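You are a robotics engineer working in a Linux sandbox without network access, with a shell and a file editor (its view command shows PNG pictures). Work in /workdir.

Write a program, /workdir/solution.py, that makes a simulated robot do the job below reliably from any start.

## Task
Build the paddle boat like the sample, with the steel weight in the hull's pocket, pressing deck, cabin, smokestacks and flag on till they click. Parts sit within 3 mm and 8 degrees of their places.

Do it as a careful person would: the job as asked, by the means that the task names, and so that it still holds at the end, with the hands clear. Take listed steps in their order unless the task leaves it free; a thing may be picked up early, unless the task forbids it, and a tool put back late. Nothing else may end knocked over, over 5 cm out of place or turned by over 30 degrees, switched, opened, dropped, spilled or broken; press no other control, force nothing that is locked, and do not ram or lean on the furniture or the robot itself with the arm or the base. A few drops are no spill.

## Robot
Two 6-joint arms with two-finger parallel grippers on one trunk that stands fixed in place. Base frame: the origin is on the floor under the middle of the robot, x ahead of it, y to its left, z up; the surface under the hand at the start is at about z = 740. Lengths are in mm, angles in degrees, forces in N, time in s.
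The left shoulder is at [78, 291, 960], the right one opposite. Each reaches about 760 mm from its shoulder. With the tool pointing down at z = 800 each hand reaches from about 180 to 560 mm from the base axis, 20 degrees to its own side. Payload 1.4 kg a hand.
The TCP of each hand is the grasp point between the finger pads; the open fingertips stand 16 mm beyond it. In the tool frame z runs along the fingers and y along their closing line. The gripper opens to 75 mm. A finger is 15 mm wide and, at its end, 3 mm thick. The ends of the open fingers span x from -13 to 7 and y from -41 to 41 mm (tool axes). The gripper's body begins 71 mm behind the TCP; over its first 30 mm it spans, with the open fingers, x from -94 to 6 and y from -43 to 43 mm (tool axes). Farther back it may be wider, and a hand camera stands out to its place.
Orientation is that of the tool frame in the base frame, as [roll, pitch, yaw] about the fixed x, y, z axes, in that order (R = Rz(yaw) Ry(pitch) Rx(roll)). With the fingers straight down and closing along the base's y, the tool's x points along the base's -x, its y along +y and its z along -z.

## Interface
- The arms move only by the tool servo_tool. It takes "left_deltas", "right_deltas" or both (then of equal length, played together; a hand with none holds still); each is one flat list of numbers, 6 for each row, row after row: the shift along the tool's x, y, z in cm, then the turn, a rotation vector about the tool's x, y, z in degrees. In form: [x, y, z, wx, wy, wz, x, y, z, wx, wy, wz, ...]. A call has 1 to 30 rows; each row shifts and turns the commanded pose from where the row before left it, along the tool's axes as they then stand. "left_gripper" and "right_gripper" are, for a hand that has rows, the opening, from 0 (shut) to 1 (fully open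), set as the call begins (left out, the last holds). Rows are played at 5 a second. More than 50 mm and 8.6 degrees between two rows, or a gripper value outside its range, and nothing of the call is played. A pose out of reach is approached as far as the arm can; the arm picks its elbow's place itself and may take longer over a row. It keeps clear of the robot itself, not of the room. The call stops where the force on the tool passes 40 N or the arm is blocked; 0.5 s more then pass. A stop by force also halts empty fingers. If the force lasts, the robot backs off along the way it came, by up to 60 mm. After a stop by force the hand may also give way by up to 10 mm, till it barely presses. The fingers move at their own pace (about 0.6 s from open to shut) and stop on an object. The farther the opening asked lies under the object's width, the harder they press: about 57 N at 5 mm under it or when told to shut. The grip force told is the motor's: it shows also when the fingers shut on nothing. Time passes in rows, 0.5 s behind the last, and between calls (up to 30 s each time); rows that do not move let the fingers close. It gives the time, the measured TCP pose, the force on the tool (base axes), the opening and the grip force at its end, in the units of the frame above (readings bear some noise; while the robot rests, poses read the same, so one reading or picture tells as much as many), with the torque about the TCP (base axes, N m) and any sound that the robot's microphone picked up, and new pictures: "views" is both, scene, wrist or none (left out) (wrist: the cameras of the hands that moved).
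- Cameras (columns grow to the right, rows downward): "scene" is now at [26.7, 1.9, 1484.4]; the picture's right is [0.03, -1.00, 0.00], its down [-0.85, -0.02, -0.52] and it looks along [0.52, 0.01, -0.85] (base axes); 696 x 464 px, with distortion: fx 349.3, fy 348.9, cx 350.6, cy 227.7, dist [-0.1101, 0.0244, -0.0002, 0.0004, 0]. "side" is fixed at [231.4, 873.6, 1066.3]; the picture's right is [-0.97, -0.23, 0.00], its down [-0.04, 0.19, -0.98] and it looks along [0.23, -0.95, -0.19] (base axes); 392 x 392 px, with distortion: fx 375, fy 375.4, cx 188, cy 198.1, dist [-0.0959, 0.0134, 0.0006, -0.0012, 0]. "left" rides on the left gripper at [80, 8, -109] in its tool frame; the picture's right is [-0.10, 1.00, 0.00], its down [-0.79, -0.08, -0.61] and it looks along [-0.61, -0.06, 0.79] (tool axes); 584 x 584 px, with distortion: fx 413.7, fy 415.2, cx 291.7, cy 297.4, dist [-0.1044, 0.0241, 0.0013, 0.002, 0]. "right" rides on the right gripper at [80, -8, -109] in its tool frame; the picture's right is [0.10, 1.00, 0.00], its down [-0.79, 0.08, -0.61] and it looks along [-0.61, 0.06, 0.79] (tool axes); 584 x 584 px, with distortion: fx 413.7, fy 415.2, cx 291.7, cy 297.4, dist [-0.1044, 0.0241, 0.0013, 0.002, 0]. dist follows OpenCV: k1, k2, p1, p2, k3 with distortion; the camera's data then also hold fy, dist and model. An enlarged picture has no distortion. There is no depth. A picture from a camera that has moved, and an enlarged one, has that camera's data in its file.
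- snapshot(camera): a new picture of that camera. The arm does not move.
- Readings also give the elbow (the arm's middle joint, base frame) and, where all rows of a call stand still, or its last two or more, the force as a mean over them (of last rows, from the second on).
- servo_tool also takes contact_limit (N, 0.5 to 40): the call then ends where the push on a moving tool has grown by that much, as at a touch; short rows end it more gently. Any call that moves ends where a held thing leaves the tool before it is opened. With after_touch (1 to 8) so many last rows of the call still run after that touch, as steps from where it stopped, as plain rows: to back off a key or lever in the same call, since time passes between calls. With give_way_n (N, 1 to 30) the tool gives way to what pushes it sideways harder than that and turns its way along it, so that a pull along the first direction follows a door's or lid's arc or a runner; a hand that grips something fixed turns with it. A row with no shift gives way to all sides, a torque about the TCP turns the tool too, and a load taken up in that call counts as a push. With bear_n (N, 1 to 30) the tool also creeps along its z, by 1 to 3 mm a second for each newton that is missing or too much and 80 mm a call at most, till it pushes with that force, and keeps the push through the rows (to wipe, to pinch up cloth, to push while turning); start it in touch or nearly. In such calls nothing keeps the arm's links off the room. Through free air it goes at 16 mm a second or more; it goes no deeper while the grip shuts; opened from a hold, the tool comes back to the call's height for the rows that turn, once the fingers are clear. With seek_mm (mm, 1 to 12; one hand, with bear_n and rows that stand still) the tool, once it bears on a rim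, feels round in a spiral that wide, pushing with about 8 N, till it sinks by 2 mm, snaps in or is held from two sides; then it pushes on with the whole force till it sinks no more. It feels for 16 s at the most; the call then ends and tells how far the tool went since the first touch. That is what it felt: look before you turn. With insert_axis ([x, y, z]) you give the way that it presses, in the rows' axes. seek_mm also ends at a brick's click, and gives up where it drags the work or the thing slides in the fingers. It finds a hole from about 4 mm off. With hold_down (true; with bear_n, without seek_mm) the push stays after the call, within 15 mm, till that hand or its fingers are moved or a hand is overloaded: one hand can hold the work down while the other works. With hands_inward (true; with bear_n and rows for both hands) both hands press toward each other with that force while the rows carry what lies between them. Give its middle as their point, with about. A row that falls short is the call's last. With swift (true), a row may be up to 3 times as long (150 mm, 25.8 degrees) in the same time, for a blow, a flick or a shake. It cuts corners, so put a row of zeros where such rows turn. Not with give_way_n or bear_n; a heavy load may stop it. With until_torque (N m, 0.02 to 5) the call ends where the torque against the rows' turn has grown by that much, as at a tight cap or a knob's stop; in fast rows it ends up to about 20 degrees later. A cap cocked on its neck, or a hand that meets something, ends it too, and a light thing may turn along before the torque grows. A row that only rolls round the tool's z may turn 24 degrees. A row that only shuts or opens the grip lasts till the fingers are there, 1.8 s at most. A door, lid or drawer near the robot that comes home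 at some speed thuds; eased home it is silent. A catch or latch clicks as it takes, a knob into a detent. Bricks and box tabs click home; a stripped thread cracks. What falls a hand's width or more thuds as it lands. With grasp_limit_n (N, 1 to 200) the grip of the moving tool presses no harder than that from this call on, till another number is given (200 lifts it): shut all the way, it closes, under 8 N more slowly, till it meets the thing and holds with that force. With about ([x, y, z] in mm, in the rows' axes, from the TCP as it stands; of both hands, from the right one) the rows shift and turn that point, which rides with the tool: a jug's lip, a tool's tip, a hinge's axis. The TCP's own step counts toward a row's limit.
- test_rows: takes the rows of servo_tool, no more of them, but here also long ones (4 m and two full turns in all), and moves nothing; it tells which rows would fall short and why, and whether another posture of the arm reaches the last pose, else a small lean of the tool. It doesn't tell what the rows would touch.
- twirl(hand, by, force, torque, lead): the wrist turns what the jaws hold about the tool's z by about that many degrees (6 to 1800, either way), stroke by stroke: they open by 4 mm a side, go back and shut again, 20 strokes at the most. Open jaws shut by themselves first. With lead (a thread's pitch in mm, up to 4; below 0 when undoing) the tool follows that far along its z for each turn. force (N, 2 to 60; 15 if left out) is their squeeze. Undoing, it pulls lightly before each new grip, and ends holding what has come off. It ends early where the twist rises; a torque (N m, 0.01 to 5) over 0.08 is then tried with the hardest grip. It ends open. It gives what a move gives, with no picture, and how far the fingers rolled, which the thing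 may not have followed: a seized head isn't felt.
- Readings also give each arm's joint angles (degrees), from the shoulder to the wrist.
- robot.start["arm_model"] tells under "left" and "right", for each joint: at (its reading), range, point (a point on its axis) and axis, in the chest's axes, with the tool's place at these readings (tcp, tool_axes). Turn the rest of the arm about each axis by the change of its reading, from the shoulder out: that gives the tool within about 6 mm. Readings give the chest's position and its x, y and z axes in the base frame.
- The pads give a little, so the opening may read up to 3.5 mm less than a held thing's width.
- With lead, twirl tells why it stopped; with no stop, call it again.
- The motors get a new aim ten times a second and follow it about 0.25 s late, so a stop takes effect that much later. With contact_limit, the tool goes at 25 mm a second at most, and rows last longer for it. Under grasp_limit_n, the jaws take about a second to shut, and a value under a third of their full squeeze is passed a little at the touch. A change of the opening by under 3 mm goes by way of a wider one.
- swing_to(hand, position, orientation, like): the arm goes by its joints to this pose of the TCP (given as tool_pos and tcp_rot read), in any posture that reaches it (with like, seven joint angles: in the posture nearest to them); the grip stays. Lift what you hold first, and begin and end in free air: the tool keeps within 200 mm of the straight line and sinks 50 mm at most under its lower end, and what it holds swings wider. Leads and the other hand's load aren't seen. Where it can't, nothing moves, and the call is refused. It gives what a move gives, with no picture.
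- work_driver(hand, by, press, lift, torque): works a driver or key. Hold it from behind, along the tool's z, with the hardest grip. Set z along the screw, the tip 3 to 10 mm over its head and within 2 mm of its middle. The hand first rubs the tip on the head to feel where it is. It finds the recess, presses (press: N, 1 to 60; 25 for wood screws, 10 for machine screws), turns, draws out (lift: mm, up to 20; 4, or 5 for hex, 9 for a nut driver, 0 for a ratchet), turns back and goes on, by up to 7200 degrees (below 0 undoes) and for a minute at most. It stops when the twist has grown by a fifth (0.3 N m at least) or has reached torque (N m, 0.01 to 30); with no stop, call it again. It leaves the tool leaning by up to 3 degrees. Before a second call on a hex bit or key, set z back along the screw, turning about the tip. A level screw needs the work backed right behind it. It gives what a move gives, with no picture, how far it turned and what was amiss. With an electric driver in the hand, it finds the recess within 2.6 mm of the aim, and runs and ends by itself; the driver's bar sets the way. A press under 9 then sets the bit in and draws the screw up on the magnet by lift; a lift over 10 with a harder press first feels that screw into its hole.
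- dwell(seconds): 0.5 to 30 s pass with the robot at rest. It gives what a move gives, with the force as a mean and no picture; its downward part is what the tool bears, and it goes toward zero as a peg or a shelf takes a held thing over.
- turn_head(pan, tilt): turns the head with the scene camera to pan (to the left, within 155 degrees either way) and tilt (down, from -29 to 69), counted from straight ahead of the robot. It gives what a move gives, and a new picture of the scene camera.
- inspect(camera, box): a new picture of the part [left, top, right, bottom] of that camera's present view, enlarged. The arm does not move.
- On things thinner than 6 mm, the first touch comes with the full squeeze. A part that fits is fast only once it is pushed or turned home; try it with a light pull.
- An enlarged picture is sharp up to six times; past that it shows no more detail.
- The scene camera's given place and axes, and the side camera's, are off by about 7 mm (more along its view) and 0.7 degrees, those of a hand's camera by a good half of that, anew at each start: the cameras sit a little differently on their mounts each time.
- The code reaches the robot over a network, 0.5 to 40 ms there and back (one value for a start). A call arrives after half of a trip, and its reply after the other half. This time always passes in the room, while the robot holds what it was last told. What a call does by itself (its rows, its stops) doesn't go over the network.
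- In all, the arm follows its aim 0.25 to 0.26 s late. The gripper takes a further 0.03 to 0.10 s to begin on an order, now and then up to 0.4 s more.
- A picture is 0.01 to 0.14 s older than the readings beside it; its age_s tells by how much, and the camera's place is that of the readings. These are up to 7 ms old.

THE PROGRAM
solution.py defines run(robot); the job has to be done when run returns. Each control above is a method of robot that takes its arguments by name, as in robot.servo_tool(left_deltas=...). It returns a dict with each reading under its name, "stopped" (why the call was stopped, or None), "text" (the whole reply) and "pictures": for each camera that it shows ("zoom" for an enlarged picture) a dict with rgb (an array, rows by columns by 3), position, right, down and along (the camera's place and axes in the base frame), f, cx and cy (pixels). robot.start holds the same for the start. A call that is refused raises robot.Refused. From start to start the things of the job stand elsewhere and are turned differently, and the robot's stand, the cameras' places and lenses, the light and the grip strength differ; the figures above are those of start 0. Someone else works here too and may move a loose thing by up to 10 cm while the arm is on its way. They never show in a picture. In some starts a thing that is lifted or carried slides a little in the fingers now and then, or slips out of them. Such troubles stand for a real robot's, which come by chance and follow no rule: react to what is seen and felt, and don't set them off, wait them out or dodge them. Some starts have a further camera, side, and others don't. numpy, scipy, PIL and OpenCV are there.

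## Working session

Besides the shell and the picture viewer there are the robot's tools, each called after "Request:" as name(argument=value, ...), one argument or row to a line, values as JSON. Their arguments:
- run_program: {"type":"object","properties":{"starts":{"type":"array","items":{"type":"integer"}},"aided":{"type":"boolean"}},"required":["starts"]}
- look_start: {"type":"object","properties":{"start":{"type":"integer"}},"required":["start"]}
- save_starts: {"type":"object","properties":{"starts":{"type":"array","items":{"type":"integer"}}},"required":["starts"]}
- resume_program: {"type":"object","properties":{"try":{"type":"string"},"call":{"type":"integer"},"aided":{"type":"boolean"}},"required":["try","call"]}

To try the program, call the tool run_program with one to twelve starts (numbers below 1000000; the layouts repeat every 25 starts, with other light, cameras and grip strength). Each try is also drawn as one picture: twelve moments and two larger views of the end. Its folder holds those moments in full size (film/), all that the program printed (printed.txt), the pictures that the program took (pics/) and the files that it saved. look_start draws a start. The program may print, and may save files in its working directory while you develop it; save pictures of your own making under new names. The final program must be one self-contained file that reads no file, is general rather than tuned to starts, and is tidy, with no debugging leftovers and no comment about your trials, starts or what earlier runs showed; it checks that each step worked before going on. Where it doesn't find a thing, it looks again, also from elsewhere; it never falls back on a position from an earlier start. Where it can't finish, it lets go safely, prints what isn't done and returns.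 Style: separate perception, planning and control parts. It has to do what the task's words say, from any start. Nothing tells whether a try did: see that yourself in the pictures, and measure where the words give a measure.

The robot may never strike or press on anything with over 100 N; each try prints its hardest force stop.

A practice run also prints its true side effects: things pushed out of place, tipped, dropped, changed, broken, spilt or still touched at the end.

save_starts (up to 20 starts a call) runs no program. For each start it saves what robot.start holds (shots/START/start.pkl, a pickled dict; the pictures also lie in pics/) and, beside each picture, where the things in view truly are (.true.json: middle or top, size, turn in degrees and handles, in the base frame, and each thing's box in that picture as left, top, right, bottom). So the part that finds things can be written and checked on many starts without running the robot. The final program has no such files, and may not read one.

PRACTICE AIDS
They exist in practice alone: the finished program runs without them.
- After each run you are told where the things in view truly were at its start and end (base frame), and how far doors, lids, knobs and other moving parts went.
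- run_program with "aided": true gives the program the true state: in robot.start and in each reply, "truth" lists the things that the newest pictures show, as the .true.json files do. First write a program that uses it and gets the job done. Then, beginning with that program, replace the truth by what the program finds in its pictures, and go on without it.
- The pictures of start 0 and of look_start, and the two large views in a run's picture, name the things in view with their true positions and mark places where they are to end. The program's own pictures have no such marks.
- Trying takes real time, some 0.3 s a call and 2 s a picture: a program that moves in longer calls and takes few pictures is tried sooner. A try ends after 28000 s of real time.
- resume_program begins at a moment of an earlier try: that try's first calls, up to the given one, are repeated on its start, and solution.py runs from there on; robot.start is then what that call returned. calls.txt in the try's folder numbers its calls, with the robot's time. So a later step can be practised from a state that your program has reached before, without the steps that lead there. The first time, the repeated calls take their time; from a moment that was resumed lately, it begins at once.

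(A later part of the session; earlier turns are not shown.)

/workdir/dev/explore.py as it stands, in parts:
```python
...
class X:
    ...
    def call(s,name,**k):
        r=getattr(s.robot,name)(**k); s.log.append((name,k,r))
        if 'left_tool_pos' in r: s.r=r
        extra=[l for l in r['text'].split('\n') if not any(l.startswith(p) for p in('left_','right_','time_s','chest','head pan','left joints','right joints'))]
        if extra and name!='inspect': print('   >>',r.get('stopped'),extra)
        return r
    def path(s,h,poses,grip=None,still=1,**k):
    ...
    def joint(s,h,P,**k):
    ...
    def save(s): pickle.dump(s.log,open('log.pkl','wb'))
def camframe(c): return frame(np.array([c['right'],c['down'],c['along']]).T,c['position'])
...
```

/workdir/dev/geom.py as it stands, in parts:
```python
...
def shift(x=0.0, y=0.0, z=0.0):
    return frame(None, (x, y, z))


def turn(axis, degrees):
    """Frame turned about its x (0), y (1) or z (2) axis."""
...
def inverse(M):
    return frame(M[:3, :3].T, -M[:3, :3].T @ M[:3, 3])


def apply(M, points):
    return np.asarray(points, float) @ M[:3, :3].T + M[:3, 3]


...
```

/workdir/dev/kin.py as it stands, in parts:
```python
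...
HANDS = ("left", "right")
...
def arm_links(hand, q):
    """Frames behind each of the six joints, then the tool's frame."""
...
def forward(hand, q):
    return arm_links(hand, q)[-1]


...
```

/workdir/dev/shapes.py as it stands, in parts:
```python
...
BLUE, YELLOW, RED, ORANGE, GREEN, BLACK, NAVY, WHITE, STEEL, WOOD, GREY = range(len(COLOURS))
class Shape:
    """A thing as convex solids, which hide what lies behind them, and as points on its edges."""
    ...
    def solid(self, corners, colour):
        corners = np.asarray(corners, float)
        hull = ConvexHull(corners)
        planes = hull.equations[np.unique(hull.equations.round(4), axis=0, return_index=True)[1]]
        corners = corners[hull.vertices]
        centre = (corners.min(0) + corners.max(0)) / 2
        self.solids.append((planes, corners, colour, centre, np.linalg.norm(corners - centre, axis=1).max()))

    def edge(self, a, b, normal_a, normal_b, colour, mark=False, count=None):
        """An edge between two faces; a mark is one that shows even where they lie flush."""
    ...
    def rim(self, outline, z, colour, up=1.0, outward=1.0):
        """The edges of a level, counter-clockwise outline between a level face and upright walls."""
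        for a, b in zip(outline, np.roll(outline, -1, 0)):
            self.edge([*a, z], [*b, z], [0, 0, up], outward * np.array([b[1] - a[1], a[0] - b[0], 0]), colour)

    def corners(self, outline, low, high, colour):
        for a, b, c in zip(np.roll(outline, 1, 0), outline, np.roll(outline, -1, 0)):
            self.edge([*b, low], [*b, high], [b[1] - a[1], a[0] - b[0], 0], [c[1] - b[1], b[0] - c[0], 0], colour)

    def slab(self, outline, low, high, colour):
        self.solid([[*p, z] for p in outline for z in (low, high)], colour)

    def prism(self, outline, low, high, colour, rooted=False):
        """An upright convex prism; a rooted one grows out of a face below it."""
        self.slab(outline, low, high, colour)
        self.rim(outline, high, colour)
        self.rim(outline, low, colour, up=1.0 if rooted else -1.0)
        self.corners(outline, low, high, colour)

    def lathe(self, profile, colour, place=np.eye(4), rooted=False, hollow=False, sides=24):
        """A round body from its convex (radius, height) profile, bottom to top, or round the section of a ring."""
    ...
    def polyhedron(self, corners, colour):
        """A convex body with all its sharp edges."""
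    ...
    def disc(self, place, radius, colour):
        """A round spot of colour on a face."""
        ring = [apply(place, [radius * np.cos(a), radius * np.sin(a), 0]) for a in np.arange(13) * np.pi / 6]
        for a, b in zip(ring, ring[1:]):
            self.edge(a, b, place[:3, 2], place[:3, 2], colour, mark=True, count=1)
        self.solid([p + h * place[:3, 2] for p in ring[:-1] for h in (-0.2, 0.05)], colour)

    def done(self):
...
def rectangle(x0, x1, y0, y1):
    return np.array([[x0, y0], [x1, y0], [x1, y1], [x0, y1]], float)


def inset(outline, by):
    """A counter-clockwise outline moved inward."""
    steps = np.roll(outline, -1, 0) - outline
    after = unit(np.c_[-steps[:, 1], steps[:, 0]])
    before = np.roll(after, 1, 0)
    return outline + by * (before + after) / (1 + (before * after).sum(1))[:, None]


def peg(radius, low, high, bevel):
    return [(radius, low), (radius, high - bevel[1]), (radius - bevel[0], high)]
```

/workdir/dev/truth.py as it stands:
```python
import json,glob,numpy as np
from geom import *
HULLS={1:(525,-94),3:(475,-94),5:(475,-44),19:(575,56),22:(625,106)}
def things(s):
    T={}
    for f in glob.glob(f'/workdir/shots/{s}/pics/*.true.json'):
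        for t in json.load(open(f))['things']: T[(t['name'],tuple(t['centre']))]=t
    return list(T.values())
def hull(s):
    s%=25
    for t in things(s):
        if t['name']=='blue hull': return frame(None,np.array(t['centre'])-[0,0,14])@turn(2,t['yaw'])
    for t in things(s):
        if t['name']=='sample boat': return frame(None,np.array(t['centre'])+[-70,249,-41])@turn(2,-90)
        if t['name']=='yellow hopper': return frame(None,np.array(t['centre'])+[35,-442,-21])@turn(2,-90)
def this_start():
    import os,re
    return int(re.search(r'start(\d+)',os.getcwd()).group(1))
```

```bash
cd /workdir && grep -v "^left_\|^right_\|stops so far: 1, the hardest at 42 N'\]$" runs/007_start0/printed.txt | cut -c1-230 | head -70; cat > t7.py <<'E'
exec(open('/workdir/dev/tools0.py').read())
D=pickle.load(open('runs/007_start0/D.pkl','rb'));h='right';s=1
for tag,qc,q,F,T in D:
    L=arm_links(h,q);p=L[6][:3,3]
    ax=[L[0][:3,2]*s,L[1][:3,1],L[2][:3,1],L[3][:3,1],-s*L[4][:3,0],-s*L[5][:3,2]]
    tau=np.array([np.cross(a,p-L[j][:3,3])@F/1000+a@T for j,a in enumerate(ax)])
    print(tag.ljust(6),'dq',qc-q,'tau',-tau)
E
python t7.py
```

```text
free dq [ 0.07  0.81  0.02 -0.23 -0.1  -0.03] p [ 412.2 -150.1  781.7] F [ 0.1 -0.2  2. ] T [-0.05  0.02 -0.02] None
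d0 dq [ 0.07  0.74  0.2  -0.24 -0.1  -0.03] p [ 412.8 -149.6  773.4] F [-1.3 -0.5  1.1] T [-0.04  0.   -0.01] None
d4 dq [ 0.07  0.72  0.16 -0.28 -0.1  -0.03] p [ 412.7 -149.6  769.5] F [-0.7 -1.4  1.4] T [-0.07  0.05 -0.01] None
d8 dq [ 0.07  1.01  0.21 -0.52 -0.1  -0.03] p [ 412.6 -149.6  767.5] F [-0.4  0.5  2.6] T [-0.02 -0.01 -0.02] None
d12 dq [ 0.07  1.51  0.35 -1.15 -0.1  -0.03] p [ 412.7 -149.5  767.3] F [-0.5 -0.4  5.1] T [-0.04 -0.05  0.  ] None
d16 dq [-0.03  2.01  0.47 -1.78 -0.1  -0.03] p [ 412.7 -149.4  767. ] F [-3.8 -0.7  6.6] T [-0.03 -0.04  0.01] None
d20 dq [-0.03  2.42  0.58 -2.4  -0.1  -0.03] p [ 412.7 -149.1  767. ] F [-3.9 -1.8  8.3] T [-0.01 -0.04 -0.01] None
d25 dq [ 0.07  3.07  0.69 -3.06 -0.1  -0.03] p [ 412.9 -149.6  766.8] F [-2.5 -0.6 11. ] T [-0.07 -0.01  0.  ] None
free dq [ 0.07 -0.79 -0.38  0.37 -0.1  -0.03] p [ 406.9 -152.1  769.6] F [-0.1 -0.9 -0.6] T [ 0.01 -0.09 -0.05] None
free dq [ 0.07 -0.1  -0.09 -0.21 -0.1  -0.03] p [ 408.5 -151.6  769.1] F [ 0.1 -0.3 -0.5] T [-0.02  0.02 -0.01] None
time_s: 21.6
right joints allow a turn about the tool's z of: [120.0, -120.0]
chest position: [-0.1, 0.1, 960.1]
chest axes: [[1.0, 0.0, 0.0002], [0.0, 1.0, -0.0001], [-0.0002, 0.0001, 1.0]]
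head pan, tilt: [1.5, 58.5]
bear dq [ 0.07 -0.4  -0.19  0.99 -0.1  -0.03] p [ 411.9 -150.3  766. ] F [-4.1 -2.6 14.8] T [-0.08 -0.04 -0.04] None
after dq [ 0.07 -0.4  -0.19  0.99 -0.1  -0.03] p [ 411.9 -150.3  766. ] F [-4.5 -0.3 15. ] T [-0.06 -0.02 -0.01] None
up dq [-0.03 -4.12 -2.3   5.73  0.02 -0.03] p [ 409.1 -150.9  768.9] F [-0.7 -0.2 -0.7] T [-0.04 -0.04  0.01] None
free dq [ 0.1  -2.04 -0.45  3.05  0.34  0.1 ] p [ 402.8 -152.3  764.4] F [-12.6  -5.5  30.2] T [-0.06  0.17  0.01] None
   >> stopped in row 5 (right hand): the force on the tool passed its limit at 42 N (the readings are from after the stop); the commanded pose is now the measured one ['stops so far: 1, the hardest at 42 N', 'stopped in row 5 (rig
d0 dq [ 0.02 -0.03 -0.06  0.06 -0.06  0.  ] p [ 404.1 -153.9  765.9] F [-0.2 -1.6  2.8] T [-0.04  0.03 -0.02] stopped in row 5 (right hand): the force on the tool passed its limit at 42 N (the readings are from after the stop); th
free dq [ 0.2  -1.54 -0.25  2.05 -0.06  0.2 ] p [ 402.9 -153.7  766.3] F [ 0.2  0.  -1.8] T [ 0.   -0.15 -0.04] None
free dq [ 0.2  -0.27 -0.05  0.59 -0.06  0.2 ] p [ 402.9 -153.7  766. ] F [-0.4 -0.6  1.4] T [-0.01 -0.01 -0.01] None
time_s: 36.4
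right joints allow a turn about the tool's z of: [120.0, -120.0]
chest position: [-0.3, 0.0, 960.0]
chest axes: [[1.0, 0.0, 0.0004], [0.0, 1.0, 0.0], [-0.0004, 0.0, 1.0]]
head pan, tilt: [1.5, 58.5]
stops so far: 1, the hardest at 42 N
bear dq [ 0.1  -0.67  0.75 -0.51 -0.06  0.1 ] p [ 403.2 -153.7  765.2] F [-11.1  -5.1  16.6] T [ 0.03 -0.03 -0.02] None
after dq [ 0.1  -0.67  0.75 -0.51 -0.06  0.1 ] p [ 403.3 -153.7  765.2] F [-10.1  -5.8  17.6] T [ 0.07  0.   -0.03] None
up dq [ 0.04 -3.24 -0.62  3.12  0.16 -0.  ] p [ 402.1 -153.9  787.8] F [-0.8 -1.2 -2.7] T [-0.04 -0.11 -0.02] None
free dq [-0.56 -1.01  0.27  1.24 -0.22 -0.58] p [ 412.1 -151.8  769.3] F [ 0.2 -1.3  4. ] T [-0.08 -0.02 -0.03] None
d0 dq [-0.46 -0.02  0.68 -0.06  0.08 -0.58] p [ 411.9 -151.3  768.9] F [-3.5 -1.1  7.8] T [-0.09  0.   -0.01] None
d4 dq [-0.36  0.33  0.82 -0.75  0.68 -0.58] p [ 411.5 -150.8  768.8] F [-3.8 -1.6  9.8] T [-0.09 -0.05  0.  ] None
d8 dq [-0.16  0.69  1.14 -1.63  1.28 -0.58] p [ 411.5 -150.7  768.5] F [-5.3 -2.8 12. ] T [-0.09 -0.07  0.02] None
d12 dq [-0.06  1.16  1.25 -2.21  1.38 -0.58] p [ 411.6 -150.8  768.3] F [-5.9 -3.4 14.6] T [-0.1  -0.06  0.01] None
d16 dq [ 0.14  1.64  1.44 -2.89  1.78 -0.58] p [ 411.8 -150.9  768. ] F [-6.4 -3.1 15.9] T [-0.13 -0.06  0.04] None
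d20 dq [ 0.14  2.13  1.73 -3.75  1.78 -0.58] p [ 411.8 -150.8  767.8] F [-5.8 -5.  18. ] T [-0.12 -0.05  0.06] None
d25 dq [ 0.44  2.57  2.01 -4.78  2.48 -0.58] p [ 412.1 -151.3  767.5] F [-6.7 -4.1 20.1] T [-0.13 -0.05  0.1 ] None
free dq [ 0.24 -1.81  1.07  0.54  2.08 -0.58] p [ 412.  -151.   769.3] F [ 0.1 -1.6  4.3] T [ 0.06 -0.04  0.02] None
free dq [ 0.24 -1.    1.31 -0.41  2.08 -0.58] p [ 412.  -151.   769.1] F [-0.3 -2.1  7. ] T [ 0.06 -0.01  0.05] None
time_s: 60.2
right joints allow a turn about the tool's z of: [130.0, -110.0]
chest position: [-0.1, 0.0, 960.0]
chest axes: [[1.0, 0.0, 0.0003], [0.0, 1.0, 0.0], [-0.0003, 0.0, 1.0]]
head pan, tilt: [1.5, 58.5]
stops so far: 1, the hardest at 42 N
bear dq [ 0.04 -1.1   1.41 -0.41  1.68 -1.18] p [ 411.8 -150.   768.2] F [-4.4 -5.6 16.4] T [-0.03 -0.05  0.08] None
after dq [ 0.04 -1.1   1.41 -0.41  1.68 -1.18] p [ 411.8 -150.   768.2] F [-4.9 -6.8 15.2] T [ 0.   -0.07  0.05] None
up dq [-1.09 -4.36 -1.98  5.68 -1.32 -0.01] p [ 407.  -147.3  771.6] F [ 1.4  0.  -1.9] T [ 0.04 -0.04  0.02] None
free   dq [ 0.07  0.81  0.02 -0.23 -0.1  -0.03] tau [ 0.11  0.69  0.32 -0.12 -0.07 -0.01]
d0     dq [ 0.07  0.74  0.2  -0.24 -0.1  -0.03] tau [-0.01  0.12 -0.34 -0.4  -0.03 -0.01]
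d4     dq [ 0.07  0.72  0.16 -0.28 -0.1  -0.03] tau [ 0.4   0.21 -0.28 -0.42 -0.21  0.04]
d8     dq [ 0.07  1.01  0.21 -0.52 -0.1  -0.03] tau [-0.22  0.91  0.38 -0.15  0.08 -0.05]
d12    dq [ 0.07  1.51  0.35 -1.15 -0.1  -0.03] tau [ 0.07  1.77  0.68 -0.33 -0.08  0.01]
d16    dq [-0.03  2.01  0.47 -1.78 -0.1  -0.03] tau [-0.34  1.7  -0.25 -1.15  0.11 -0.02]
d20    dq [-0.03  2.42  0.58 -2.4  -0.1  -0.03] tau [ 0.06  2.22 -0.15 -1.34 -0.03  0.01]
d25    dq [ 0.07  3.07  0.69 -3.06 -0.1  -0.03] tau [-0.16  3.49  0.93 -1.08  0.02 -0.01]
free   dq [ 0.07 -0.79 -0.38  0.37 -0.1  -0.03] tau [ 0.35 -0.21 -0.18  0.01 -0.16 -0.01]
free   dq [ 0.07 -0.1  -0.09 -0.21 -0.1  -0.03] tau [ 0.13 -0.21 -0.12 -0.01 -0.06  0.  ]
bear   dq [ 0.07 -0.4  -0.19  0.99 -0.1  -0.03] tau [ 0.34  4.44  0.74 -1.77 -0.2   0.01]
after  dq [ 0.07 -0.4  -0.19  0.99 -0.1  -0.03] tau [-0.56  4.6   0.96 -1.66  0.21 -0.06]
up     dq [-0.03 -4.12 -2.3   5.73  0.02 -0.03] tau [-0.04 -0.37 -0.37 -0.12 -0.04  0.01]
free   dq [ 0.1  -2.04 -0.45  3.05  0.34  0.1 ] tau [ 0.01  7.79  1.08 -0.09 -0.08  0.04]
d0     dq [ 0.02 -0.03 -0.06  0.06 -0.06  0.  ] tau [ 0.54  0.79  0.27  0.07 -0.28  0.06]
free   dq [ 0.2  -1.54 -0.25  2.05 -0.06  0.2 ] tau [ 0.07 -0.46 -0.22 -0.01 -0.08 -0.  ]
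free   dq [ 0.2  -0.27 -0.05  0.59 -0.06  0.2 ] tau [ 0.16  0.38  0.08  0.01 -0.09  0.02]
bear   dq [ 0.1  -0.67  0.75 -0.51 -0.06  0.1 ] tau [ 0.14  3.52 -1.28 -1.02 -0.12  0.02]
after  dq [ 0.1  -0.67  0.75 -0.51 -0.06  0.1 ] tau [ 0.54  3.98 -0.78 -0.8  -0.26  0.03]
up     dq [ 0.04 -3.24 -0.62  3.12  0.16 -0.  ] tau [ 0.31 -1.07 -1.12 -0.45 -0.2   0.06]
free   dq [-0.56 -1.01  0.27  1.24 -0.22 -0.58] tau [ 0.52  1.4   0.69 -0.07 -0.07 -0.02]
d0     dq [-0.46 -0.02  0.68 -0.06  0.08 -0.58] tau [-0.12  2.07  0.   -0.96  0.34 -0.14]
d4     dq [-0.36  0.33  0.82 -0.75  0.68 -0.58] tau [-0.    2.75  0.25 -1.03  0.39 -0.13]
d8     dq [-0.16  0.69  1.14 -1.63  1.28 -0.58] tau [ 0.17  3.22 -0.01 -1.45  0.43 -0.12]
d12    dq [-0.06  1.16  1.25 -2.21  1.38 -0.58] tau [ 0.3   3.99  0.16 -1.66  0.51 -0.16]
d16    dq [ 0.14  1.64  1.44 -2.89  1.78 -0.58] tau [ 0.1   4.38  0.24 -1.78  0.64 -0.18]
d20    dq [ 0.14  2.13  1.73 -3.75  1.78 -0.58] tau [ 0.84  5.15  0.67 -1.79  0.47 -0.12]
d25    dq [ 0.44  2.57  2.01 -4.78  2.48 -0.58] tau [ 0.35  5.76  0.78 -1.98  0.8  -0.17]
free   dq [ 0.24 -1.81  1.07  0.54  2.08 -0.58] tau [ 0.56  1.53  0.73 -0.07  0.07  0.02]
free   dq [ 0.24 -1.    1.31 -0.41  2.08 -0.58] tau [ 0.64  2.38  1.   -0.25  0.19  0.01]
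bear   dq [ 0.04 -1.1   1.41 -0.41  1.68 -1.18] tau [ 1.23  4.83  0.87 -1.48  0.32 -0.03]
after  dq [ 0.04 -1.1   1.41 -0.41  1.68 -1.18] tau [ 1.61  4.28  0.37 -1.62  0.11  0.01]
up     dq [-1.09 -4.36 -1.98  5.68 -1.32 -0.01] tau [ 0.19 -0.37  0.23  0.39 -0.14  0.08]
```

```bash
cd /workdir
cat > dev/models.py <<'E'
from shapes import *

# All places are in the hull's frame: origin on the board under its middle, x to the bow, y away from the robot.
BOARD_HEIGHT = 752.0
BOARD, TABLE = (-372.0, 384.0, -134.5, 120.5), (-395.0, 490.0, -190.0, 170.0)
TABLE_TOP = -12.0
SAMPLE = shift(249.0, 70.0)
HALF_OUTLINE = np.array([(-77, 21), (-69, 29), (23, 29), (51, 21), (71, 8), (77, 2)], float)
OUTLINE = np.vstack([HALF_OUTLINE * [1, -1], HALF_OUTLINE[::-1]])
AXLE_X = -19.0


def hull_shape():
    shape, inner = Shape(3.0), inset(OUTLINE, 3.0)
    foot, floor, notch, flare, top = 0.6, 3.4, 16.6, 25.0, 27.6
    shape.slab(OUTLINE, foot, floor, BLUE)
    shape.rim(OUTLINE, foot, BLUE, up=-1.0)
    shape.corners(OUTLINE, foot, top, BLUE)
    shape.rim(inner, floor, BLUE, outward=-1.0)
    for a, b, c, d in zip(OUTLINE, np.roll(OUTLINE, -1, 0), np.roll(inner, -1, 0), inner):
        normal = np.array([b[1] - a[1], a[0] - b[0], 0])
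        if a[1] != b[1]:
            shape.slab([a, b, c, d], foot, top, BLUE)
            shape.edge([*a, top], [*b, top], [0, 0, 1], normal, BLUE)
            shape.edge([*d, top], [*c, top], [0, 0, 1], -normal, BLUE)
            continue
        shape.slab(rectangle(AXLE_X - 4, AXLE_X + 4, a[1], d[1]), foot, notch, BLUE)
        for ends in ((a, d), (b, c)):
            side = np.sign(ends[0][0] - AXLE_X)
            cut = [(AXLE_X + 7.3 * side, top), (AXLE_X + 4 * side, flare), (AXLE_X + 4 * side, notch), (AXLE_X, notch)]
            shape.solid([[x, end[1], z] for end in ends
                         for x, z in cut[:2] + [(cut[1][0], foot), (end[0], foot), (end[0], top)]], BLUE)
            for end, facing in zip(ends, (normal, -normal)):
                for (x0, z0), (x1, z1) in zip([(end[0], top)] + cut, cut):
                    shape.edge([x0, end[1], z0], [x1, end[1], z1], [side * (z1 - z0), 0, side * (x0 - x1)], facing, BLUE)
    bracket = np.array([(23.4, -12.4), (23.4, 12.4), (12.3, 12.4), (12.3, 9.7), (20.7, 9.7), (20.7, -9.7),
                        (12.3, -9.7), (12.3, -12.4)])
    for side in (-1, 1):
        shape.rim(bracket * side + [AXLE_X, 0], 7.3, BLUE)
        for wall in (rectangle(20.7, 23.4, -12.4, 12.4), rectangle(12.3, 20.7, 9.7, 12.4), rectangle(12.3, 20.7, -12.4, -9.7)):
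            shape.slab(wall * side + [AXLE_X, 0], foot, 7.3, BLUE)
        shape.slab(rectangle(77.5, 84, -14, 14) * side, 0, 8, WOOD)
        for x in (-52, 15):
            shape.slab(rectangle(x - 8.5, x + 8.5, 29.5 * side, 36 * side), 0, 8, WOOD)
    return shape.done()


def weight_shape():
    shape = Shape()
    shape.prism(rectangle(-20, 20, -9, 9), -5.5, 5.5, STEEL)
    return shape.done()


def axle_shape():
    shape = Shape(2.5)
    shape.lathe([(3, -32), (3, 32)], STEEL, turn(0, -90), sides=16)
    for end in (turn(0, -90), turn(0, 90)):
        shape.lathe([(18, 32), (18, 34)], RED, end, sides=32)
        shape.lathe([(18, 44), (18, 46)], RED, end, sides=32)
        shape.solid(apply(end, [[16 * np.cos(a), 16 * np.sin(a), z] for a in np.arange(8) * np.pi / 4 for z in (32, 46)]), RED)
    return shape.done()


def deck_shape():
    shape = Shape(3.0)
    shape.prism(OUTLINE, -2, 0, WHITE)
    shape.slab(inset(OUTLINE, 3.5), -6, -2, WHITE)
    shape.prism(rectangle(-28.8, 14.8, -13.9, 13.9), 0, 11.7, WHITE, rooted=True)
    shape.lathe(peg(3.9, 0, 17.7, (1.1, 1.5)), WHITE, shift(-59), rooted=True, sides=16)
    shape.lathe(peg(3.0, 0, 8.8, (1.1, 1.5)), WHITE, shift(45), rooted=True, sides=16)
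    return shape.done()


def ring_shape():
    shape = Shape()
    shape.lathe([(12, -5), (14, -3), (14, 3), (12, 5), (7.5, 5), (5.5, 3), (5.5, -3), (7.5, -5)], ORANGE, hollow=True, sides=32)
    return shape.done()


def cabin_shape():
    shape = Shape(2.5)
    shape.prism(rectangle(-25.9, 25.9, -18, 18), 0.4, 21.8, YELLOW)
    shape.prism(rectangle(-28, 28, -20, 20), 21.8, 23.7, YELLOW)
    for side in (-1, 1):
        shape.lathe(peg(3.9, 23.7, 32.2, (1.15, 2.1)), YELLOW, shift(15 * side), rooted=True, sides=12)
        for x in (-14, 0, 14):
            shape.disc(shift(x, 18.4 * side, 13.1) @ turn(0, -90 * side), 4.65, NAVY)
        for y in (-7, 7):
            shape.disc(shift(26.3 * side, y, 13.1) @ turn(1, 90 * side), 4.65, NAVY)
    return shape.done()


def stack_shape():
    shape = Shape()
    shape.lathe([(8.9, 0.1), (8.9, 21.9)], RED, sides=32)
    shape.lathe([(9.47, 21.9), (9.47, 26.7), (9.1, 27.05)], BLACK, sides=32)
    return shape.done()


def flag_shape():
    shape = Shape()
    shape.lathe([(8.05, 0.1), (8.05, 14.9)], WHITE)
    shape.lathe(peg(2.0, 14.9, 47, (0.8, 1.0)), WHITE, rooted=True, sides=16)
    shape.polyhedron([[x, y, z] for y in (-1, 1) for x, z in ((1.5, 29.1), (1.5, 45.1), (21.3, 38.1))], GREEN)
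    return shape.done()


def bench_shape():
    """The board, and the low fittings on it."""
    shape = Shape(6.0)
    shape.prism(rectangle(*BOARD), TABLE_TOP, 0, WOOD)
    return shape.done()


def fittings_shape():
    shape = Shape()
    for x in (-302, -276):
        shape.slab(rectangle(x - 3, x + 3, -92, 5), 0, 4, WOOD)
    shape.slab(rectangle(278, 286, -59, -51), 0, 8, WOOD)
    return shape.done()


# A finger's sections along the tool's z: z, front x, back x, and inner and outer y beyond half the opening.
FINGER = np.array([(-60, 8.3, -92.8, 2.8, 23.6), (-50, 7.9, -66.1, 2.1, 21.4), (-35, 7.5, -46.9, 1.2, 15.5),
                   (-20, 7.3, -35.2, 0.76, 9.2), (-8, 6.8, -25.4, 0.3, 5.75), (2, 6.9, -17.3, -0.1, 4.2),
                   (10, 7.0, -10.6, 0.0, 2.7), (15.8, 5.7, -5.1, 0.0, 2.5)])


def finger_shape(side):
    shape = Shape()
    rings = [np.array([[front, side * inner, z], [front, side * outer, z], [back, side * outer, z], [back, side * inner, z]])
             for z, front, back, inner, outer in FINGER]
    for a, b in zip(rings, rings[1:]):
        shape.solid(np.vstack([a, b]), GREY)
        faces = [np.array([a[k - 1], a[k], b[k], b[k - 1]]) for k in range(4)]
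        normals = [np.cross(f[2] - f[0], f[3] - f[1]) for f in faces]
        normals = [n * np.sign(n @ (f.mean(0) - np.vstack([a, b]).mean(0))) for n, f in zip(normals, faces)]
        for k in range(4):
            shape.edge(a[k], b[k], normals[k], normals[(k + 1) % 4], GREY, count=6)
            if b is rings[-1]:
                shape.edge(b[k - 1], b[k], normals[k], [0, 0, 1], GREY, count=3)
    return shape.done()


def turns(axis, step):
    return [turn(axis, a) for a in range(0, 360, step)]


class Kind:
    """What the parts of one kind share.

    twins: the turns that leave it the same; rests: the ways it can lie; spot: the colour that it is found by and the
    middle of that colour; holds: where pads can take it, as point, heading of the closing line, width and how far
    the fingertips reach past the point; lead: the depth of its fit; clicks: whether it is pressed home.
    """

    def __init__(self, name, shape, twins, rests, spot, holds, lead, clicks):
        self.name, self.shape, self.twins, self.rests = name, shape, np.array(twins), rests
        self.spot, self.holds, self.lead, self.clicks = spot, holds, lead, clicks


UPRIGHT = np.eye(4)
HULL, BENCH, FITTINGS = hull_shape(), bench_shape(), fittings_shape()
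FINGERS = {side: finger_shape(side) for side in (-1, 1)}
WEIGHT = Kind("steel weight", weight_shape(), [a @ b for a in turns(2, 180) for b in turns(0, 180)],
              [UPRIGHT, turn(0, 90)], None, [], 4.0, False)
AXLE = Kind("paddle wheel axle", axle_shape(), [a @ b for a in turns(2, 180) for b in turns(1, 10)],
            [UPRIGHT], (RED, (0, 39, 0)), [], 11.0, False)
DECK = Kind("deck", deck_shape(), [UPRIGHT], [UPRIGHT], None, [], 4.0, True)
RING = Kind("life ring", ring_shape(), [a @ b for a in turns(0, 180) for b in turns(2, 15)],
            [UPRIGHT], (ORANGE, (0, 0, 0)), [], 18.0, False)
CABIN = Kind("cabin", cabin_shape(), turns(2, 180), [UPRIGHT, turn(0, 93), turn(1, 93)], (YELLOW, (0, 0, 14)), [], 12.0, True)
STACK = Kind("smokestack", stack_shape(), turns(2, 15), [UPRIGHT, turn(1, 88.7)], (RED, (0, 0, 11)), [], 8.5, True)
FLAG = Kind("flag", flag_shape(), [UPRIGHT], [UPRIGHT] + [turn(1, 90) @ turn(2, a) for a in (-70, 70, 180)],
            (GREEN, (8, 0, 37.5)), [], 9.0, True)
DECK_TOP, ROOF_TOP = 30.0, 54.0
BUILD_ORDER = [(WEIGHT, shift(AXLE_X, 0, 8.5)), (AXLE, shift(AXLE_X, 0, 20)), (DECK, shift(z=DECK_TOP)),
               (RING, shift(-59, 0, DECK_TOP + 5)), (CABIN, shift(-7, 0, DECK_TOP)), (STACK, shift(-22, 0, ROOF_TOP)),
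               (STACK, shift(8, 0, ROOF_TOP)), (FLAG, shift(45, 0, DECK_TOP))]
E
cd dev && time python -c "import models" && cd .. && cat > solution.py <<'E'
import sys;sys.path.insert(0,'/workdir/dev')
from explore import *
import truth
def run(robot):
    x=X(robot); H=truth.hull(truth.this_start())
    for h in HANDS: x.joint(h,forward(h,[0,-20,80,80,90,0]))
    c=H[:3,3]
    r=x.call('turn_head',pan=float(np.degrees(np.arctan2(c[1],c[0]))),tilt=57); s=r['pictures']['scene']; C=camframe(s)
    pts=apply(H,[[a,b,z] for a in np.arange(-400,461,20) for b in np.arange(-190,171,20) for z in(-12,40)])
    v=apply(inverse(C),pts);n=v[:,:2]/v[:,2:];r2=(n*n).sum(1)[:,None];u=n*(1+s['dist'][0]*r2+s['dist'][1]*r2*r2)*s['f']+[s['cx'],s['cy']]
    W=np.array([174,116]);lo=np.maximum(u.min(0),0);hi=np.minimum(u.max(0),[696,464]);N=np.ceil((hi-lo-10)/(W-10)).astype(int)
    for a in np.linspace(lo[0],hi[0]-W[0],N[0]):
        for b in np.linspace(lo[1],hi[1]-W[1],N[1]):
            if ((u>[a,b])&(u<W+[a,b])).all(1).sum()>5: x.call('inspect',camera='scene',box=[int(a),int(b),int(a)+174,int(b)+116])
    x.save()
E
grep -n "== \|[0-9] [1-9][0-9]*$" all_truth.txt | awk '/==/{s=$2;next}{print s": "$0}' | grep -v axle | cut -c1-110
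```

```text
1: 27:    steel weight [377.0, 96.0, 753.0] [40.0, 18.0, 11.0] 144.0 21
2: 42:    steel weight [600.0, -260.0, 753.0] [40.0, 18.0, 11.0] 109.0 21
3: 59:    white deck [603.0, 6.0, 762.0] [154.0, 58.0, 24.0] 77.0 22
11: 182:    steel weight [371.0, 95.0, 752.0] [40.0, 18.0, 11.0] 46.0 18
12: 192:    orange life ring [426.0, -24.0, 751.0] [28.0, 28.0, 10.0] 138.0 28
12: 199:    steel weight [424.0, 325.0, 752.0] [40.0, 18.0, 11.0] -166.0 19
12: 201:    white deck [702.0, 294.0, 762.0] [154.0, 58.0, 24.0] -85.0 25
16: 253:    steel weight [421.0, 13.0, 749.0] [40.0, 18.0, 11.0] -105.0 90
17: 272:    yellow cabin [478.0, 163.0, 765.0] [56.0, 40.0, 32.0] 64.0 20
18: 287:    steel weight [319.0, 66.0, 749.0] [40.0, 18.0, 11.0] 78.0 90
18: 288:    white deck [610.0, 152.0, 760.0] [154.0, 58.0, 24.0] -91.0 19
19: 299:    red smokestack [426.0, -202.0, 749.0] [19.0, 19.0, 27.0] -92.0 87
23: 371:    white deck [603.0, 67.0, 762.0] [154.0, 58.0, 24.0] 57.0 15
23: 372:    yellow cabin [609.0, 311.0, 764.0] [56.0, 40.0, 32.0] 159.0 17
24: 378:    orange life ring [382.0, -166.0, 752.0] [28.0, 28.0, 10.0] -154.0 39
real	0m0.933s
user	0m0.852s
sys	0m0.111s
```

Request:
run_program(
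  starts=[26,27,28,38,40,41,43,44,47],
)

```text
start 26: the program ran to its end; ended at 5 s after 9 calls; force stops 0; side effects: none; picture: runs/008_start26/film.png
truly, at the start (base frame, mm): steel weight middle [377.0, 96.0, 753.0], turned 144.0 degrees; paddle wheel axle middle [674.0, -35.0, 758.0], turned -7.0 degrees; orange life ring middle [459.0, -395.0, 757.0], turned 172.0 degrees; white deck middle [595.0, 136.0, 764.0], turned -93.0 degrees; yellow cabin middle [669.0, 171.0, 756.0], turned -80.0 degrees; red smokestack middle [419.0, -117.0, 765.0], turned 36.0 degrees; red smokestack middle [422.0, -294.0, 765.0], turned -95.0 degrees; green flag middle [365.0, -217.0, 763.0], turned -41.0 degrees; red pennant middle [420.0, 345.0, 782.0], turned -90.0 degrees; boat work board middle [518.0, -100.0, 750.0], turned -90.0 degrees; blue hull middle [525.0, -94.0, 766.0], turned -90.0 degrees; sample boat middle [595.0, -343.0, 793.0], turned -90.0 degrees; yellow hopper middle [490.0, 348.0, 773.0], turned -90.0 degrees; red pennant middle [420.0, 408.0, 782.0], turned -90.0 degrees; sample mill middle [593.0, 389.0, 878.0], turned -90.0 degrees; green sieve middle [482.0, 443.0, 760.0], turned -90.0 degrees
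truly, at the end (base frame, mm): steel weight middle [377.0, 96.0, 753.0], turned 144.0 degrees; paddle wheel axle middle [674.0, -35.0, 758.0], turned -7.0 degrees; orange life ring middle [459.0, -395.0, 757.0], turned 172.0 degrees; white deck middle [595.0, 136.0, 764.0], turned -93.0 degrees; yellow cabin middle [669.0, 171.0, 756.0], turned -80.0 degrees; red smokestack middle [419.0, -117.0, 765.0], turned 36.0 degrees; red smokestack middle [422.0, -294.0, 765.0], turned -95.0 degrees; green flag middle [365.0, -217.0, 763.0], turned -41.0 degrees; red pennant middle [420.0, 345.0, 782.0], turned -90.0 degrees; red pennant middle [420.0, 408.0, 782.0], turned -90.0 degrees; yellow hopper middle [490.0, 348.0, 773.0], turned -90.0 degrees; sample mill middle [593.0, 389.0, 878.0], turned -90.0 degrees

start 27: the program ran to its end; ended at 6 s after 9 calls; force stops 0; side effects: none; picture: runs/008_start27/film.png
truly, at the start (base frame, mm): steel weight middle [599.0, -260.0, 753.0], turned 109.0 degrees; paddle wheel axle middle [568.0, 59.0, 765.0], turned -157.0 degrees; orange life ring middle [281.0, -250.0, 757.0], turned 170.0 degrees; white deck middle [599.0, -169.0, 764.0], turned -41.0 degrees; yellow cabin middle [475.0, -351.0, 768.0], turned 30.0 degrees; red smokestack middle [353.0, -228.0, 765.0], turned 155.0 degrees; red smokestack middle [181.0, -471.0, 765.0], turned 65.0 degrees; green flag middle [409.0, -368.0, 775.0], turned 148.0 degrees; sample boat middle [284.0, -487.0, 793.0], turned -135.0 degrees; blue hull middle [411.0, -261.0, 766.0], turned -135.0 degrees; boat work board middle [401.0, -260.0, 750.0], turned -135.0 degrees
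truly, at the end (base frame, mm): steel weight middle [599.0, -260.0, 753.0], turned 109.0 degrees; paddle wheel axle middle [568.0, 59.0, 765.0], turned -157.0 degrees; orange life ring middle [281.0, -250.0, 757.0], turned 170.0 degrees; white deck middle [599.0, -169.0, 764.0], turned -41.0 degrees; yellow cabin middle [475.0, -351.0, 768.0], turned 30.0 degrees; red smokestack middle [353.0, -228.0, 765.0], turned 155.0 degrees; red smokestack middle [181.0, -471.0, 765.0], turned 65.0 degrees; green flag middle [409.0, -368.0, 775.0], turned 148.0 degrees; sample boat middle [284.0, -487.0, 793.0], turned -135.0 degrees; blue hull middle [411.0, -261.0, 766.0], turned -135.0 degrees; boat work board middle [401.0, -260.0, 750.0], turned -135.0 degrees

start 28: the program ran to its end; ended at 5 s after 9 calls; force stops 0; side effects: none; picture: runs/008_start28/film.png
truly, at the start (base frame, mm): steel weight middle [354.0, -148.0, 757.0], turned 38.0 degrees; paddle wheel axle middle [449.0, 219.0, 770.0], turned 89.0 degrees; orange life ring middle [321.0, -305.0, 745.0], turned -32.0 degrees; white deck middle [603.0, 6.0, 762.0], turned 77.0 degrees; yellow cabin middle [349.0, 226.0, 768.0], turned 169.0 degrees; red smokestack middle [473.0, 27.0, 765.0], turned 60.0 degrees; red smokestack middle [422.0, -450.0, 765.0], turned -42.0 degrees; green flag middle [389.0, -238.0, 775.0], turned -7.0 degrees; red pennant middle [370.0, 345.0, 782.0], turned -90.0 degrees; red pennant middle [370.0, 408.0, 782.0], turned -90.0 degrees; yellow hopper middle [440.0, 348.0, 773.0], turned -90.0 degrees; purple pail middle [372.0, 482.0, 766.0], turned -90.0 degrees; green sieve middle [432.0, 443.0, 760.0], turned -90.0 degrees; sample mill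 middle [543.0, 389.0, 878.0], turned -90.0 degrees; white catch pan middle [380.0, 555.0, 760.0], turned -2.0 degrees; sample boat middle [545.0, -343.0, 793.0], turned -90.0 degrees
truly, at the end (base frame, mm): steel weight middle [354.0, -148.0, 757.0], turned 38.0 degrees; paddle wheel axle middle [449.0, 219.0, 770.0], turned 89.0 degrees; orange life ring middle [321.0, -305.0, 745.0], turned -32.0 degrees; white deck middle [603.0, 6.0, 762.0], turned 77.0 degrees; yellow cabin middle [349.0, 226.0, 768.0], turned 169.0 degrees; red smokestack middle [473.0, 27.0, 765.0], turned 60.0 degrees; red smokestack middle [422.0, -450.0, 765.0], turned -42.0 degrees; green flag middle [389.0, -238.0, 775.0], turned -7.0 degrees; red pennant middle [370.0, 345.0, 782.0], turned -90.0 degrees; sample mill middle [543.0, 389.0, 878.0], turned -90.0 degrees; yellow hopper middle [440.0, 348.0, 773.0], turned -90.0 degrees; red pennant middle [370.0, 408.0, 782.0], turned -90.0 degrees; purple pail middle [372.0, 482.0, 766.0], turned -90.0 degrees; green sieve middle [432.0, 443.0, 760.0], turned -90.0 degrees

start 38: the program ran to its end; ended at 6 s after 9 calls; force stops 0; side effects: none; picture: runs/008_start38/film.png
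truly, at the start (base frame, mm): steel weight middle [515.0, -70.0, 745.0], turned 43.0 degrees; paddle wheel axle middle [699.0, -81.0, 770.0], turned 31.0 degrees; orange life ring middle [190.0, -546.0, 757.0], turned 0.0 degrees; white deck middle [668.0, -303.0, 764.0], turned 19.0 degrees; yellow cabin middle [446.0, -196.0, 768.0], turned -3.0 degrees; red smokestack middle [175.0, -460.0, 765.0], turned -74.0 degrees; red smokestack middle [361.0, -303.0, 765.0], turned -111.0 degrees; green flag middle [241.0, -388.0, 775.0], turned 89.0 degrees; sample boat middle [355.0, -557.0, 793.0], turned -135.0 degrees; boat work board middle [472.0, -331.0, 750.0], turned -135.0 degrees; blue hull middle [482.0, -331.0, 766.0], turned -135.0 degrees
truly, at the end (base frame, mm): steel weight middle [515.0, -70.0, 745.0], turned 43.0 degrees; paddle wheel axle middle [699.0, -81.0, 770.0], turned 31.0 degrees; orange life ring middle [190.0, -546.0, 757.0], turned 0.0 degrees; white deck middle [668.0, -303.0, 764.0], turned 19.0 degrees; yellow cabin middle [446.0, -196.0, 768.0], turned -3.0 degrees; red smokestack middle [175.0, -460.0, 765.0], turned -74.0 degrees; red smokestack middle [361.0, -303.0, 765.0], turned -111.0 degrees; green flag middle [241.0, -388.0, 775.0], turned 89.0 degrees

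start 40: the program ran to its end; ended at 6 s after 9 calls; force stops 0; side effects: none; picture: runs/008_start40/film.png
truly, at the start (base frame, mm): steel weight middle [655.0, -16.0, 757.0], turned -38.0 degrees; paddle wheel axle middle [487.0, -193.0, 770.0], turned -11.0 degrees; orange life ring middle [218.0, -553.0, 757.0], turned 1.0 degrees; white deck middle [702.0, -275.0, 764.0], turned 53.0 degrees; yellow cabin middle [735.0, -105.0, 768.0], turned -13.0 degrees; red smokestack middle [243.0, -411.0, 765.0], turned 89.0 degrees; red smokestack middle [395.0, -247.0, 765.0], turned 28.0 degrees; green flag middle [341.0, -304.0, 775.0], turned 28.0 degrees; boat work board middle [472.0, -330.0, 750.0], turned -135.0 degrees; sample boat middle [355.0, -557.0, 793.0], turned -135.0 degrees; blue hull middle [482.0, -331.0, 766.0], turned -135.0 degrees
truly, at the end (base frame, mm): steel weight middle [655.0, -16.0, 757.0], turned -38.0 degrees; paddle wheel axle middle [487.0, -193.0, 770.0], turned -11.0 degrees; orange life ring middle [218.0, -553.0, 757.0], turned 1.0 degrees; white deck middle [702.0, -275.0, 764.0], turned 53.0 degrees; yellow cabin middle [735.0, -105.0, 768.0], turned -13.0 degrees; red smokestack middle [243.0, -411.0, 765.0], turned 89.0 degrees; red smokestack middle [395.0, -247.0, 765.0], turned 28.0 degrees; green flag middle [341.0, -304.0, 775.0], turned 28.0 degrees; blue hull middle [482.0, -331.0, 766.0], turned -135.0 degrees

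start 41: the program ran to its end; ended at 5 s after 9 calls; force stops 0; side effects: none; picture: runs/008_start41/film.png
truly, at the start (base frame, mm): steel weight middle [421.0, 13.0, 749.0], turned -105.0 degrees; paddle wheel axle middle [478.0, 60.0, 770.0], turned 179.0 degrees; orange life ring middle [504.0, -60.0, 757.0], turned 13.0 degrees; white deck middle [659.0, 97.0, 764.0], turned -83.0 degrees; yellow cabin middle [472.0, 309.0, 768.0], turned 173.0 degrees; red smokestack middle [462.0, -337.0, 765.0], turned 108.0 degrees; red smokestack middle [464.0, -250.0, 765.0], turned 77.0 degrees; green flag middle [540.0, -205.0, 775.0], turned -164.0 degrees; blue hull middle [575.0, -44.0, 766.0], turned -90.0 degrees; red pennant middle [470.0, 395.0, 782.0], turned -90.0 degrees; boat work board middle [568.0, -50.0, 750.0], turned -90.0 degrees; yellow hopper middle [540.0, 398.0, 773.0], turned -90.0 degrees; door middle [-150.0, -572.0, 999.0], turned to 0.0 degrees (shut 0.0, open 100.0); red pennant middle [470.0, 458.0, 782.0], turned -90.0 degrees
truly, at the end (base frame, mm): steel weight middle [421.0, 13.0, 749.0], turned -105.0 degrees; paddle wheel axle middle [478.0, 60.0, 770.0], turned 179.0 degrees; orange life ring middle [504.0, -60.0, 757.0], turned 13.0 degrees; white deck middle [659.0, 97.0, 764.0], turned -83.0 degrees; yellow cabin middle [472.0, 309.0, 768.0], turned 173.0 degrees; red smokestack middle [462.0, -337.0, 765.0], turned 108.0 degrees; red smokestack middle [464.0, -250.0, 765.0], turned 77.0 degrees; green flag middle [540.0, -205.0, 775.0], turned -164.0 degrees
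truly, parts that move: door turns from 0 (shut) to 100 (open) degrees: 0 at the start, 0 to 0 on the way, 0 at the end

start 43: the program ran to its end; ended at 5 s after 9 calls; force stops 0; side effects: none; picture: runs/008_start43/film.png
truly, at the start (base frame, mm): steel weight middle [319.0, 66.0, 749.0], turned 78.0 degrees; paddle wheel axle middle [351.0, 341.0, 765.0], turned -90.0 degrees; orange life ring middle [540.0, -4.0, 757.0], turned 158.0 degrees; white deck middle [610.0, 152.0, 760.0], turned -91.0 degrees; yellow cabin middle [552.0, 327.0, 768.0], turned 168.0 degrees; red smokestack middle [380.0, -17.0, 765.0], turned 50.0 degrees; red smokestack middle [414.0, -331.0, 765.0], turned -73.0 degrees; green flag middle [332.0, -300.0, 763.0], turned 35.0 degrees; blue hull middle [475.0, 6.0, 766.0], turned -90.0 degrees; boat work board middle [468.0, 0.0, 750.0], turned -90.0 degrees; red pennant middle [370.0, 445.0, 782.0], turned -90.0 degrees; yellow hopper middle [440.0, 448.0, 773.0], turned -90.0 degrees; red pennant middle [370.0, 508.0, 782.0], turned -90.0 degrees; sample mill middle [543.0, 489.0, 878.0], turned -90.0 degrees; sample boat middle [545.0, -243.0, 793.0], turned -90.0 degrees; green sieve middle [432.0, 543.0, 760.0], turned -90.0 degrees
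truly, at the end (base frame, mm): steel weight middle [319.0, 66.0, 749.0], turned 78.0 degrees; paddle wheel axle middle [351.0, 341.0, 765.0], turned -90.0 degrees; orange life ring middle [540.0, -4.0, 757.0], turned 158.0 degrees; white deck middle [610.0, 152.0, 760.0], turned -91.0 degrees; yellow cabin middle [552.0, 327.0, 768.0], turned 168.0 degrees; red smokestack middle [380.0, -17.0, 765.0], turned 50.0 degrees; red smokestack middle [414.0, -331.0, 765.0], turned -73.0 degrees; green flag middle [332.0, -300.0, 763.0], turned 35.0 degrees; red pennant middle [370.0, 445.0, 782.0], turned -90.0 degrees; yellow hopper middle [440.0, 448.0, 773.0], turned -90.0 degrees; sample mill middle [543.0, 489.0, 878.0], turned -90.0 degrees

start 44: the program ran to its end; ended at 5 s after 9 calls; force stops 0; side effects: none; picture: runs/008_start44/film.png
truly, at the start (base frame, mm): steel weight middle [448.0, -39.0, 757.0], turned -125.0 degrees; paddle wheel axle middle [473.0, 351.0, 770.0], turned -19.0 degrees; orange life ring middle [540.0, -305.0, 757.0], turned -99.0 degrees; white deck middle [617.0, 341.0, 764.0], turned 123.0 degrees; yellow cabin middle [469.0, 122.0, 768.0], turned 175.0 degrees; red smokestack middle [689.0, 146.0, 765.0], turned 142.0 degrees; red smokestack middle [426.0, -202.0, 749.0], turned -92.0 degrees; green flag middle [666.0, -74.0, 775.0], turned -153.0 degrees; red pennant middle [470.0, 495.0, 782.0], turned -90.0 degrees; red pennant middle [470.0, 558.0, 782.0], turned -90.0 degrees; yellow hopper middle [540.0, 498.0, 773.0], turned -90.0 degrees; purple pail middle [472.0, 632.0, 766.0], turned -90.0 degrees; green sieve middle [532.0, 593.0, 760.0], turned -90.0 degrees; white catch pan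 middle [480.0, 705.0, 760.0], turned -2.0 degrees; sample mill middle [643.0, 539.0, 878.0], turned -90.0 degrees; sample boat middle [645.0, -193.0, 793.0], turned -90.0 degrees
truly, at the end (base frame, mm): steel weight middle [448.0, -39.0, 757.0], turned -125.0 degrees; paddle wheel axle middle [473.0, 351.0, 770.0], turned -19.0 degrees; orange life ring middle [540.0, -305.0, 757.0], turned -99.0 degrees; white deck middle [617.0, 341.0, 764.0], turned 123.0 degrees; yellow cabin middle [469.0, 122.0, 768.0], turned 175.0 degrees; red smokestack middle [689.0, 146.0, 765.0], turned 142.0 degrees; red smokestack middle [426.0, -202.0, 749.0], turned -92.0 degrees; green flag middle [666.0, -74.0, 775.0], turned -153.0 degrees

start 47: the program ran to its end; ended at 6 s after 9 calls; force stops 0; side effects: none; picture: runs/008_start47/film.png
truly, at the start (base frame, mm): steel weight middle [510.0, 233.0, 757.0], turned -130.0 degrees; paddle wheel axle middle [542.0, 396.0, 770.0], turned -105.0 degrees; orange life ring middle [525.0, -171.0, 757.0], turned 2.0 degrees; white deck middle [731.0, 332.0, 764.0], turned -53.0 degrees; yellow cabin middle [735.0, 152.0, 768.0], turned 145.0 degrees; red smokestack middle [464.0, -160.0, 753.0], turned 155.0 degrees; red smokestack middle [553.0, -315.0, 765.0], turned 65.0 degrees; green flag middle [470.0, -63.0, 763.0], turned 171.0 degrees; red pennant middle [520.0, 495.0, 782.0], turned -90.0 degrees; red pennant middle [520.0, 558.0, 782.0], turned -90.0 degrees; yellow hopper middle [590.0, 498.0, 773.0], turned -90.0 degrees; green sieve middle [582.0, 593.0, 760.0], turned -90.0 degrees; white catch pan middle [530.0, 705.0, 760.0], turned -2.0 degrees
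truly, at the end (base frame, mm): steel weight middle [510.0, 233.0, 757.0], turned -130.0 degrees; paddle wheel axle middle [542.0, 396.0, 770.0], turned -105.0 degrees; orange life ring middle [525.0, -171.0, 757.0], turned 2.0 degrees; white deck middle [731.0, 332.0, 764.0], turned -53.0 degrees; yellow cabin middle [735.0, 152.0, 768.0], turned 145.0 degrees; red smokestack middle [464.0, -160.0, 753.0], turned 155.0 degrees; red smokestack middle [553.0, -315.0, 765.0], turned 65.0 degrees; green flag middle [470.0, -63.0, 763.0], turned 171.0 degrees
```

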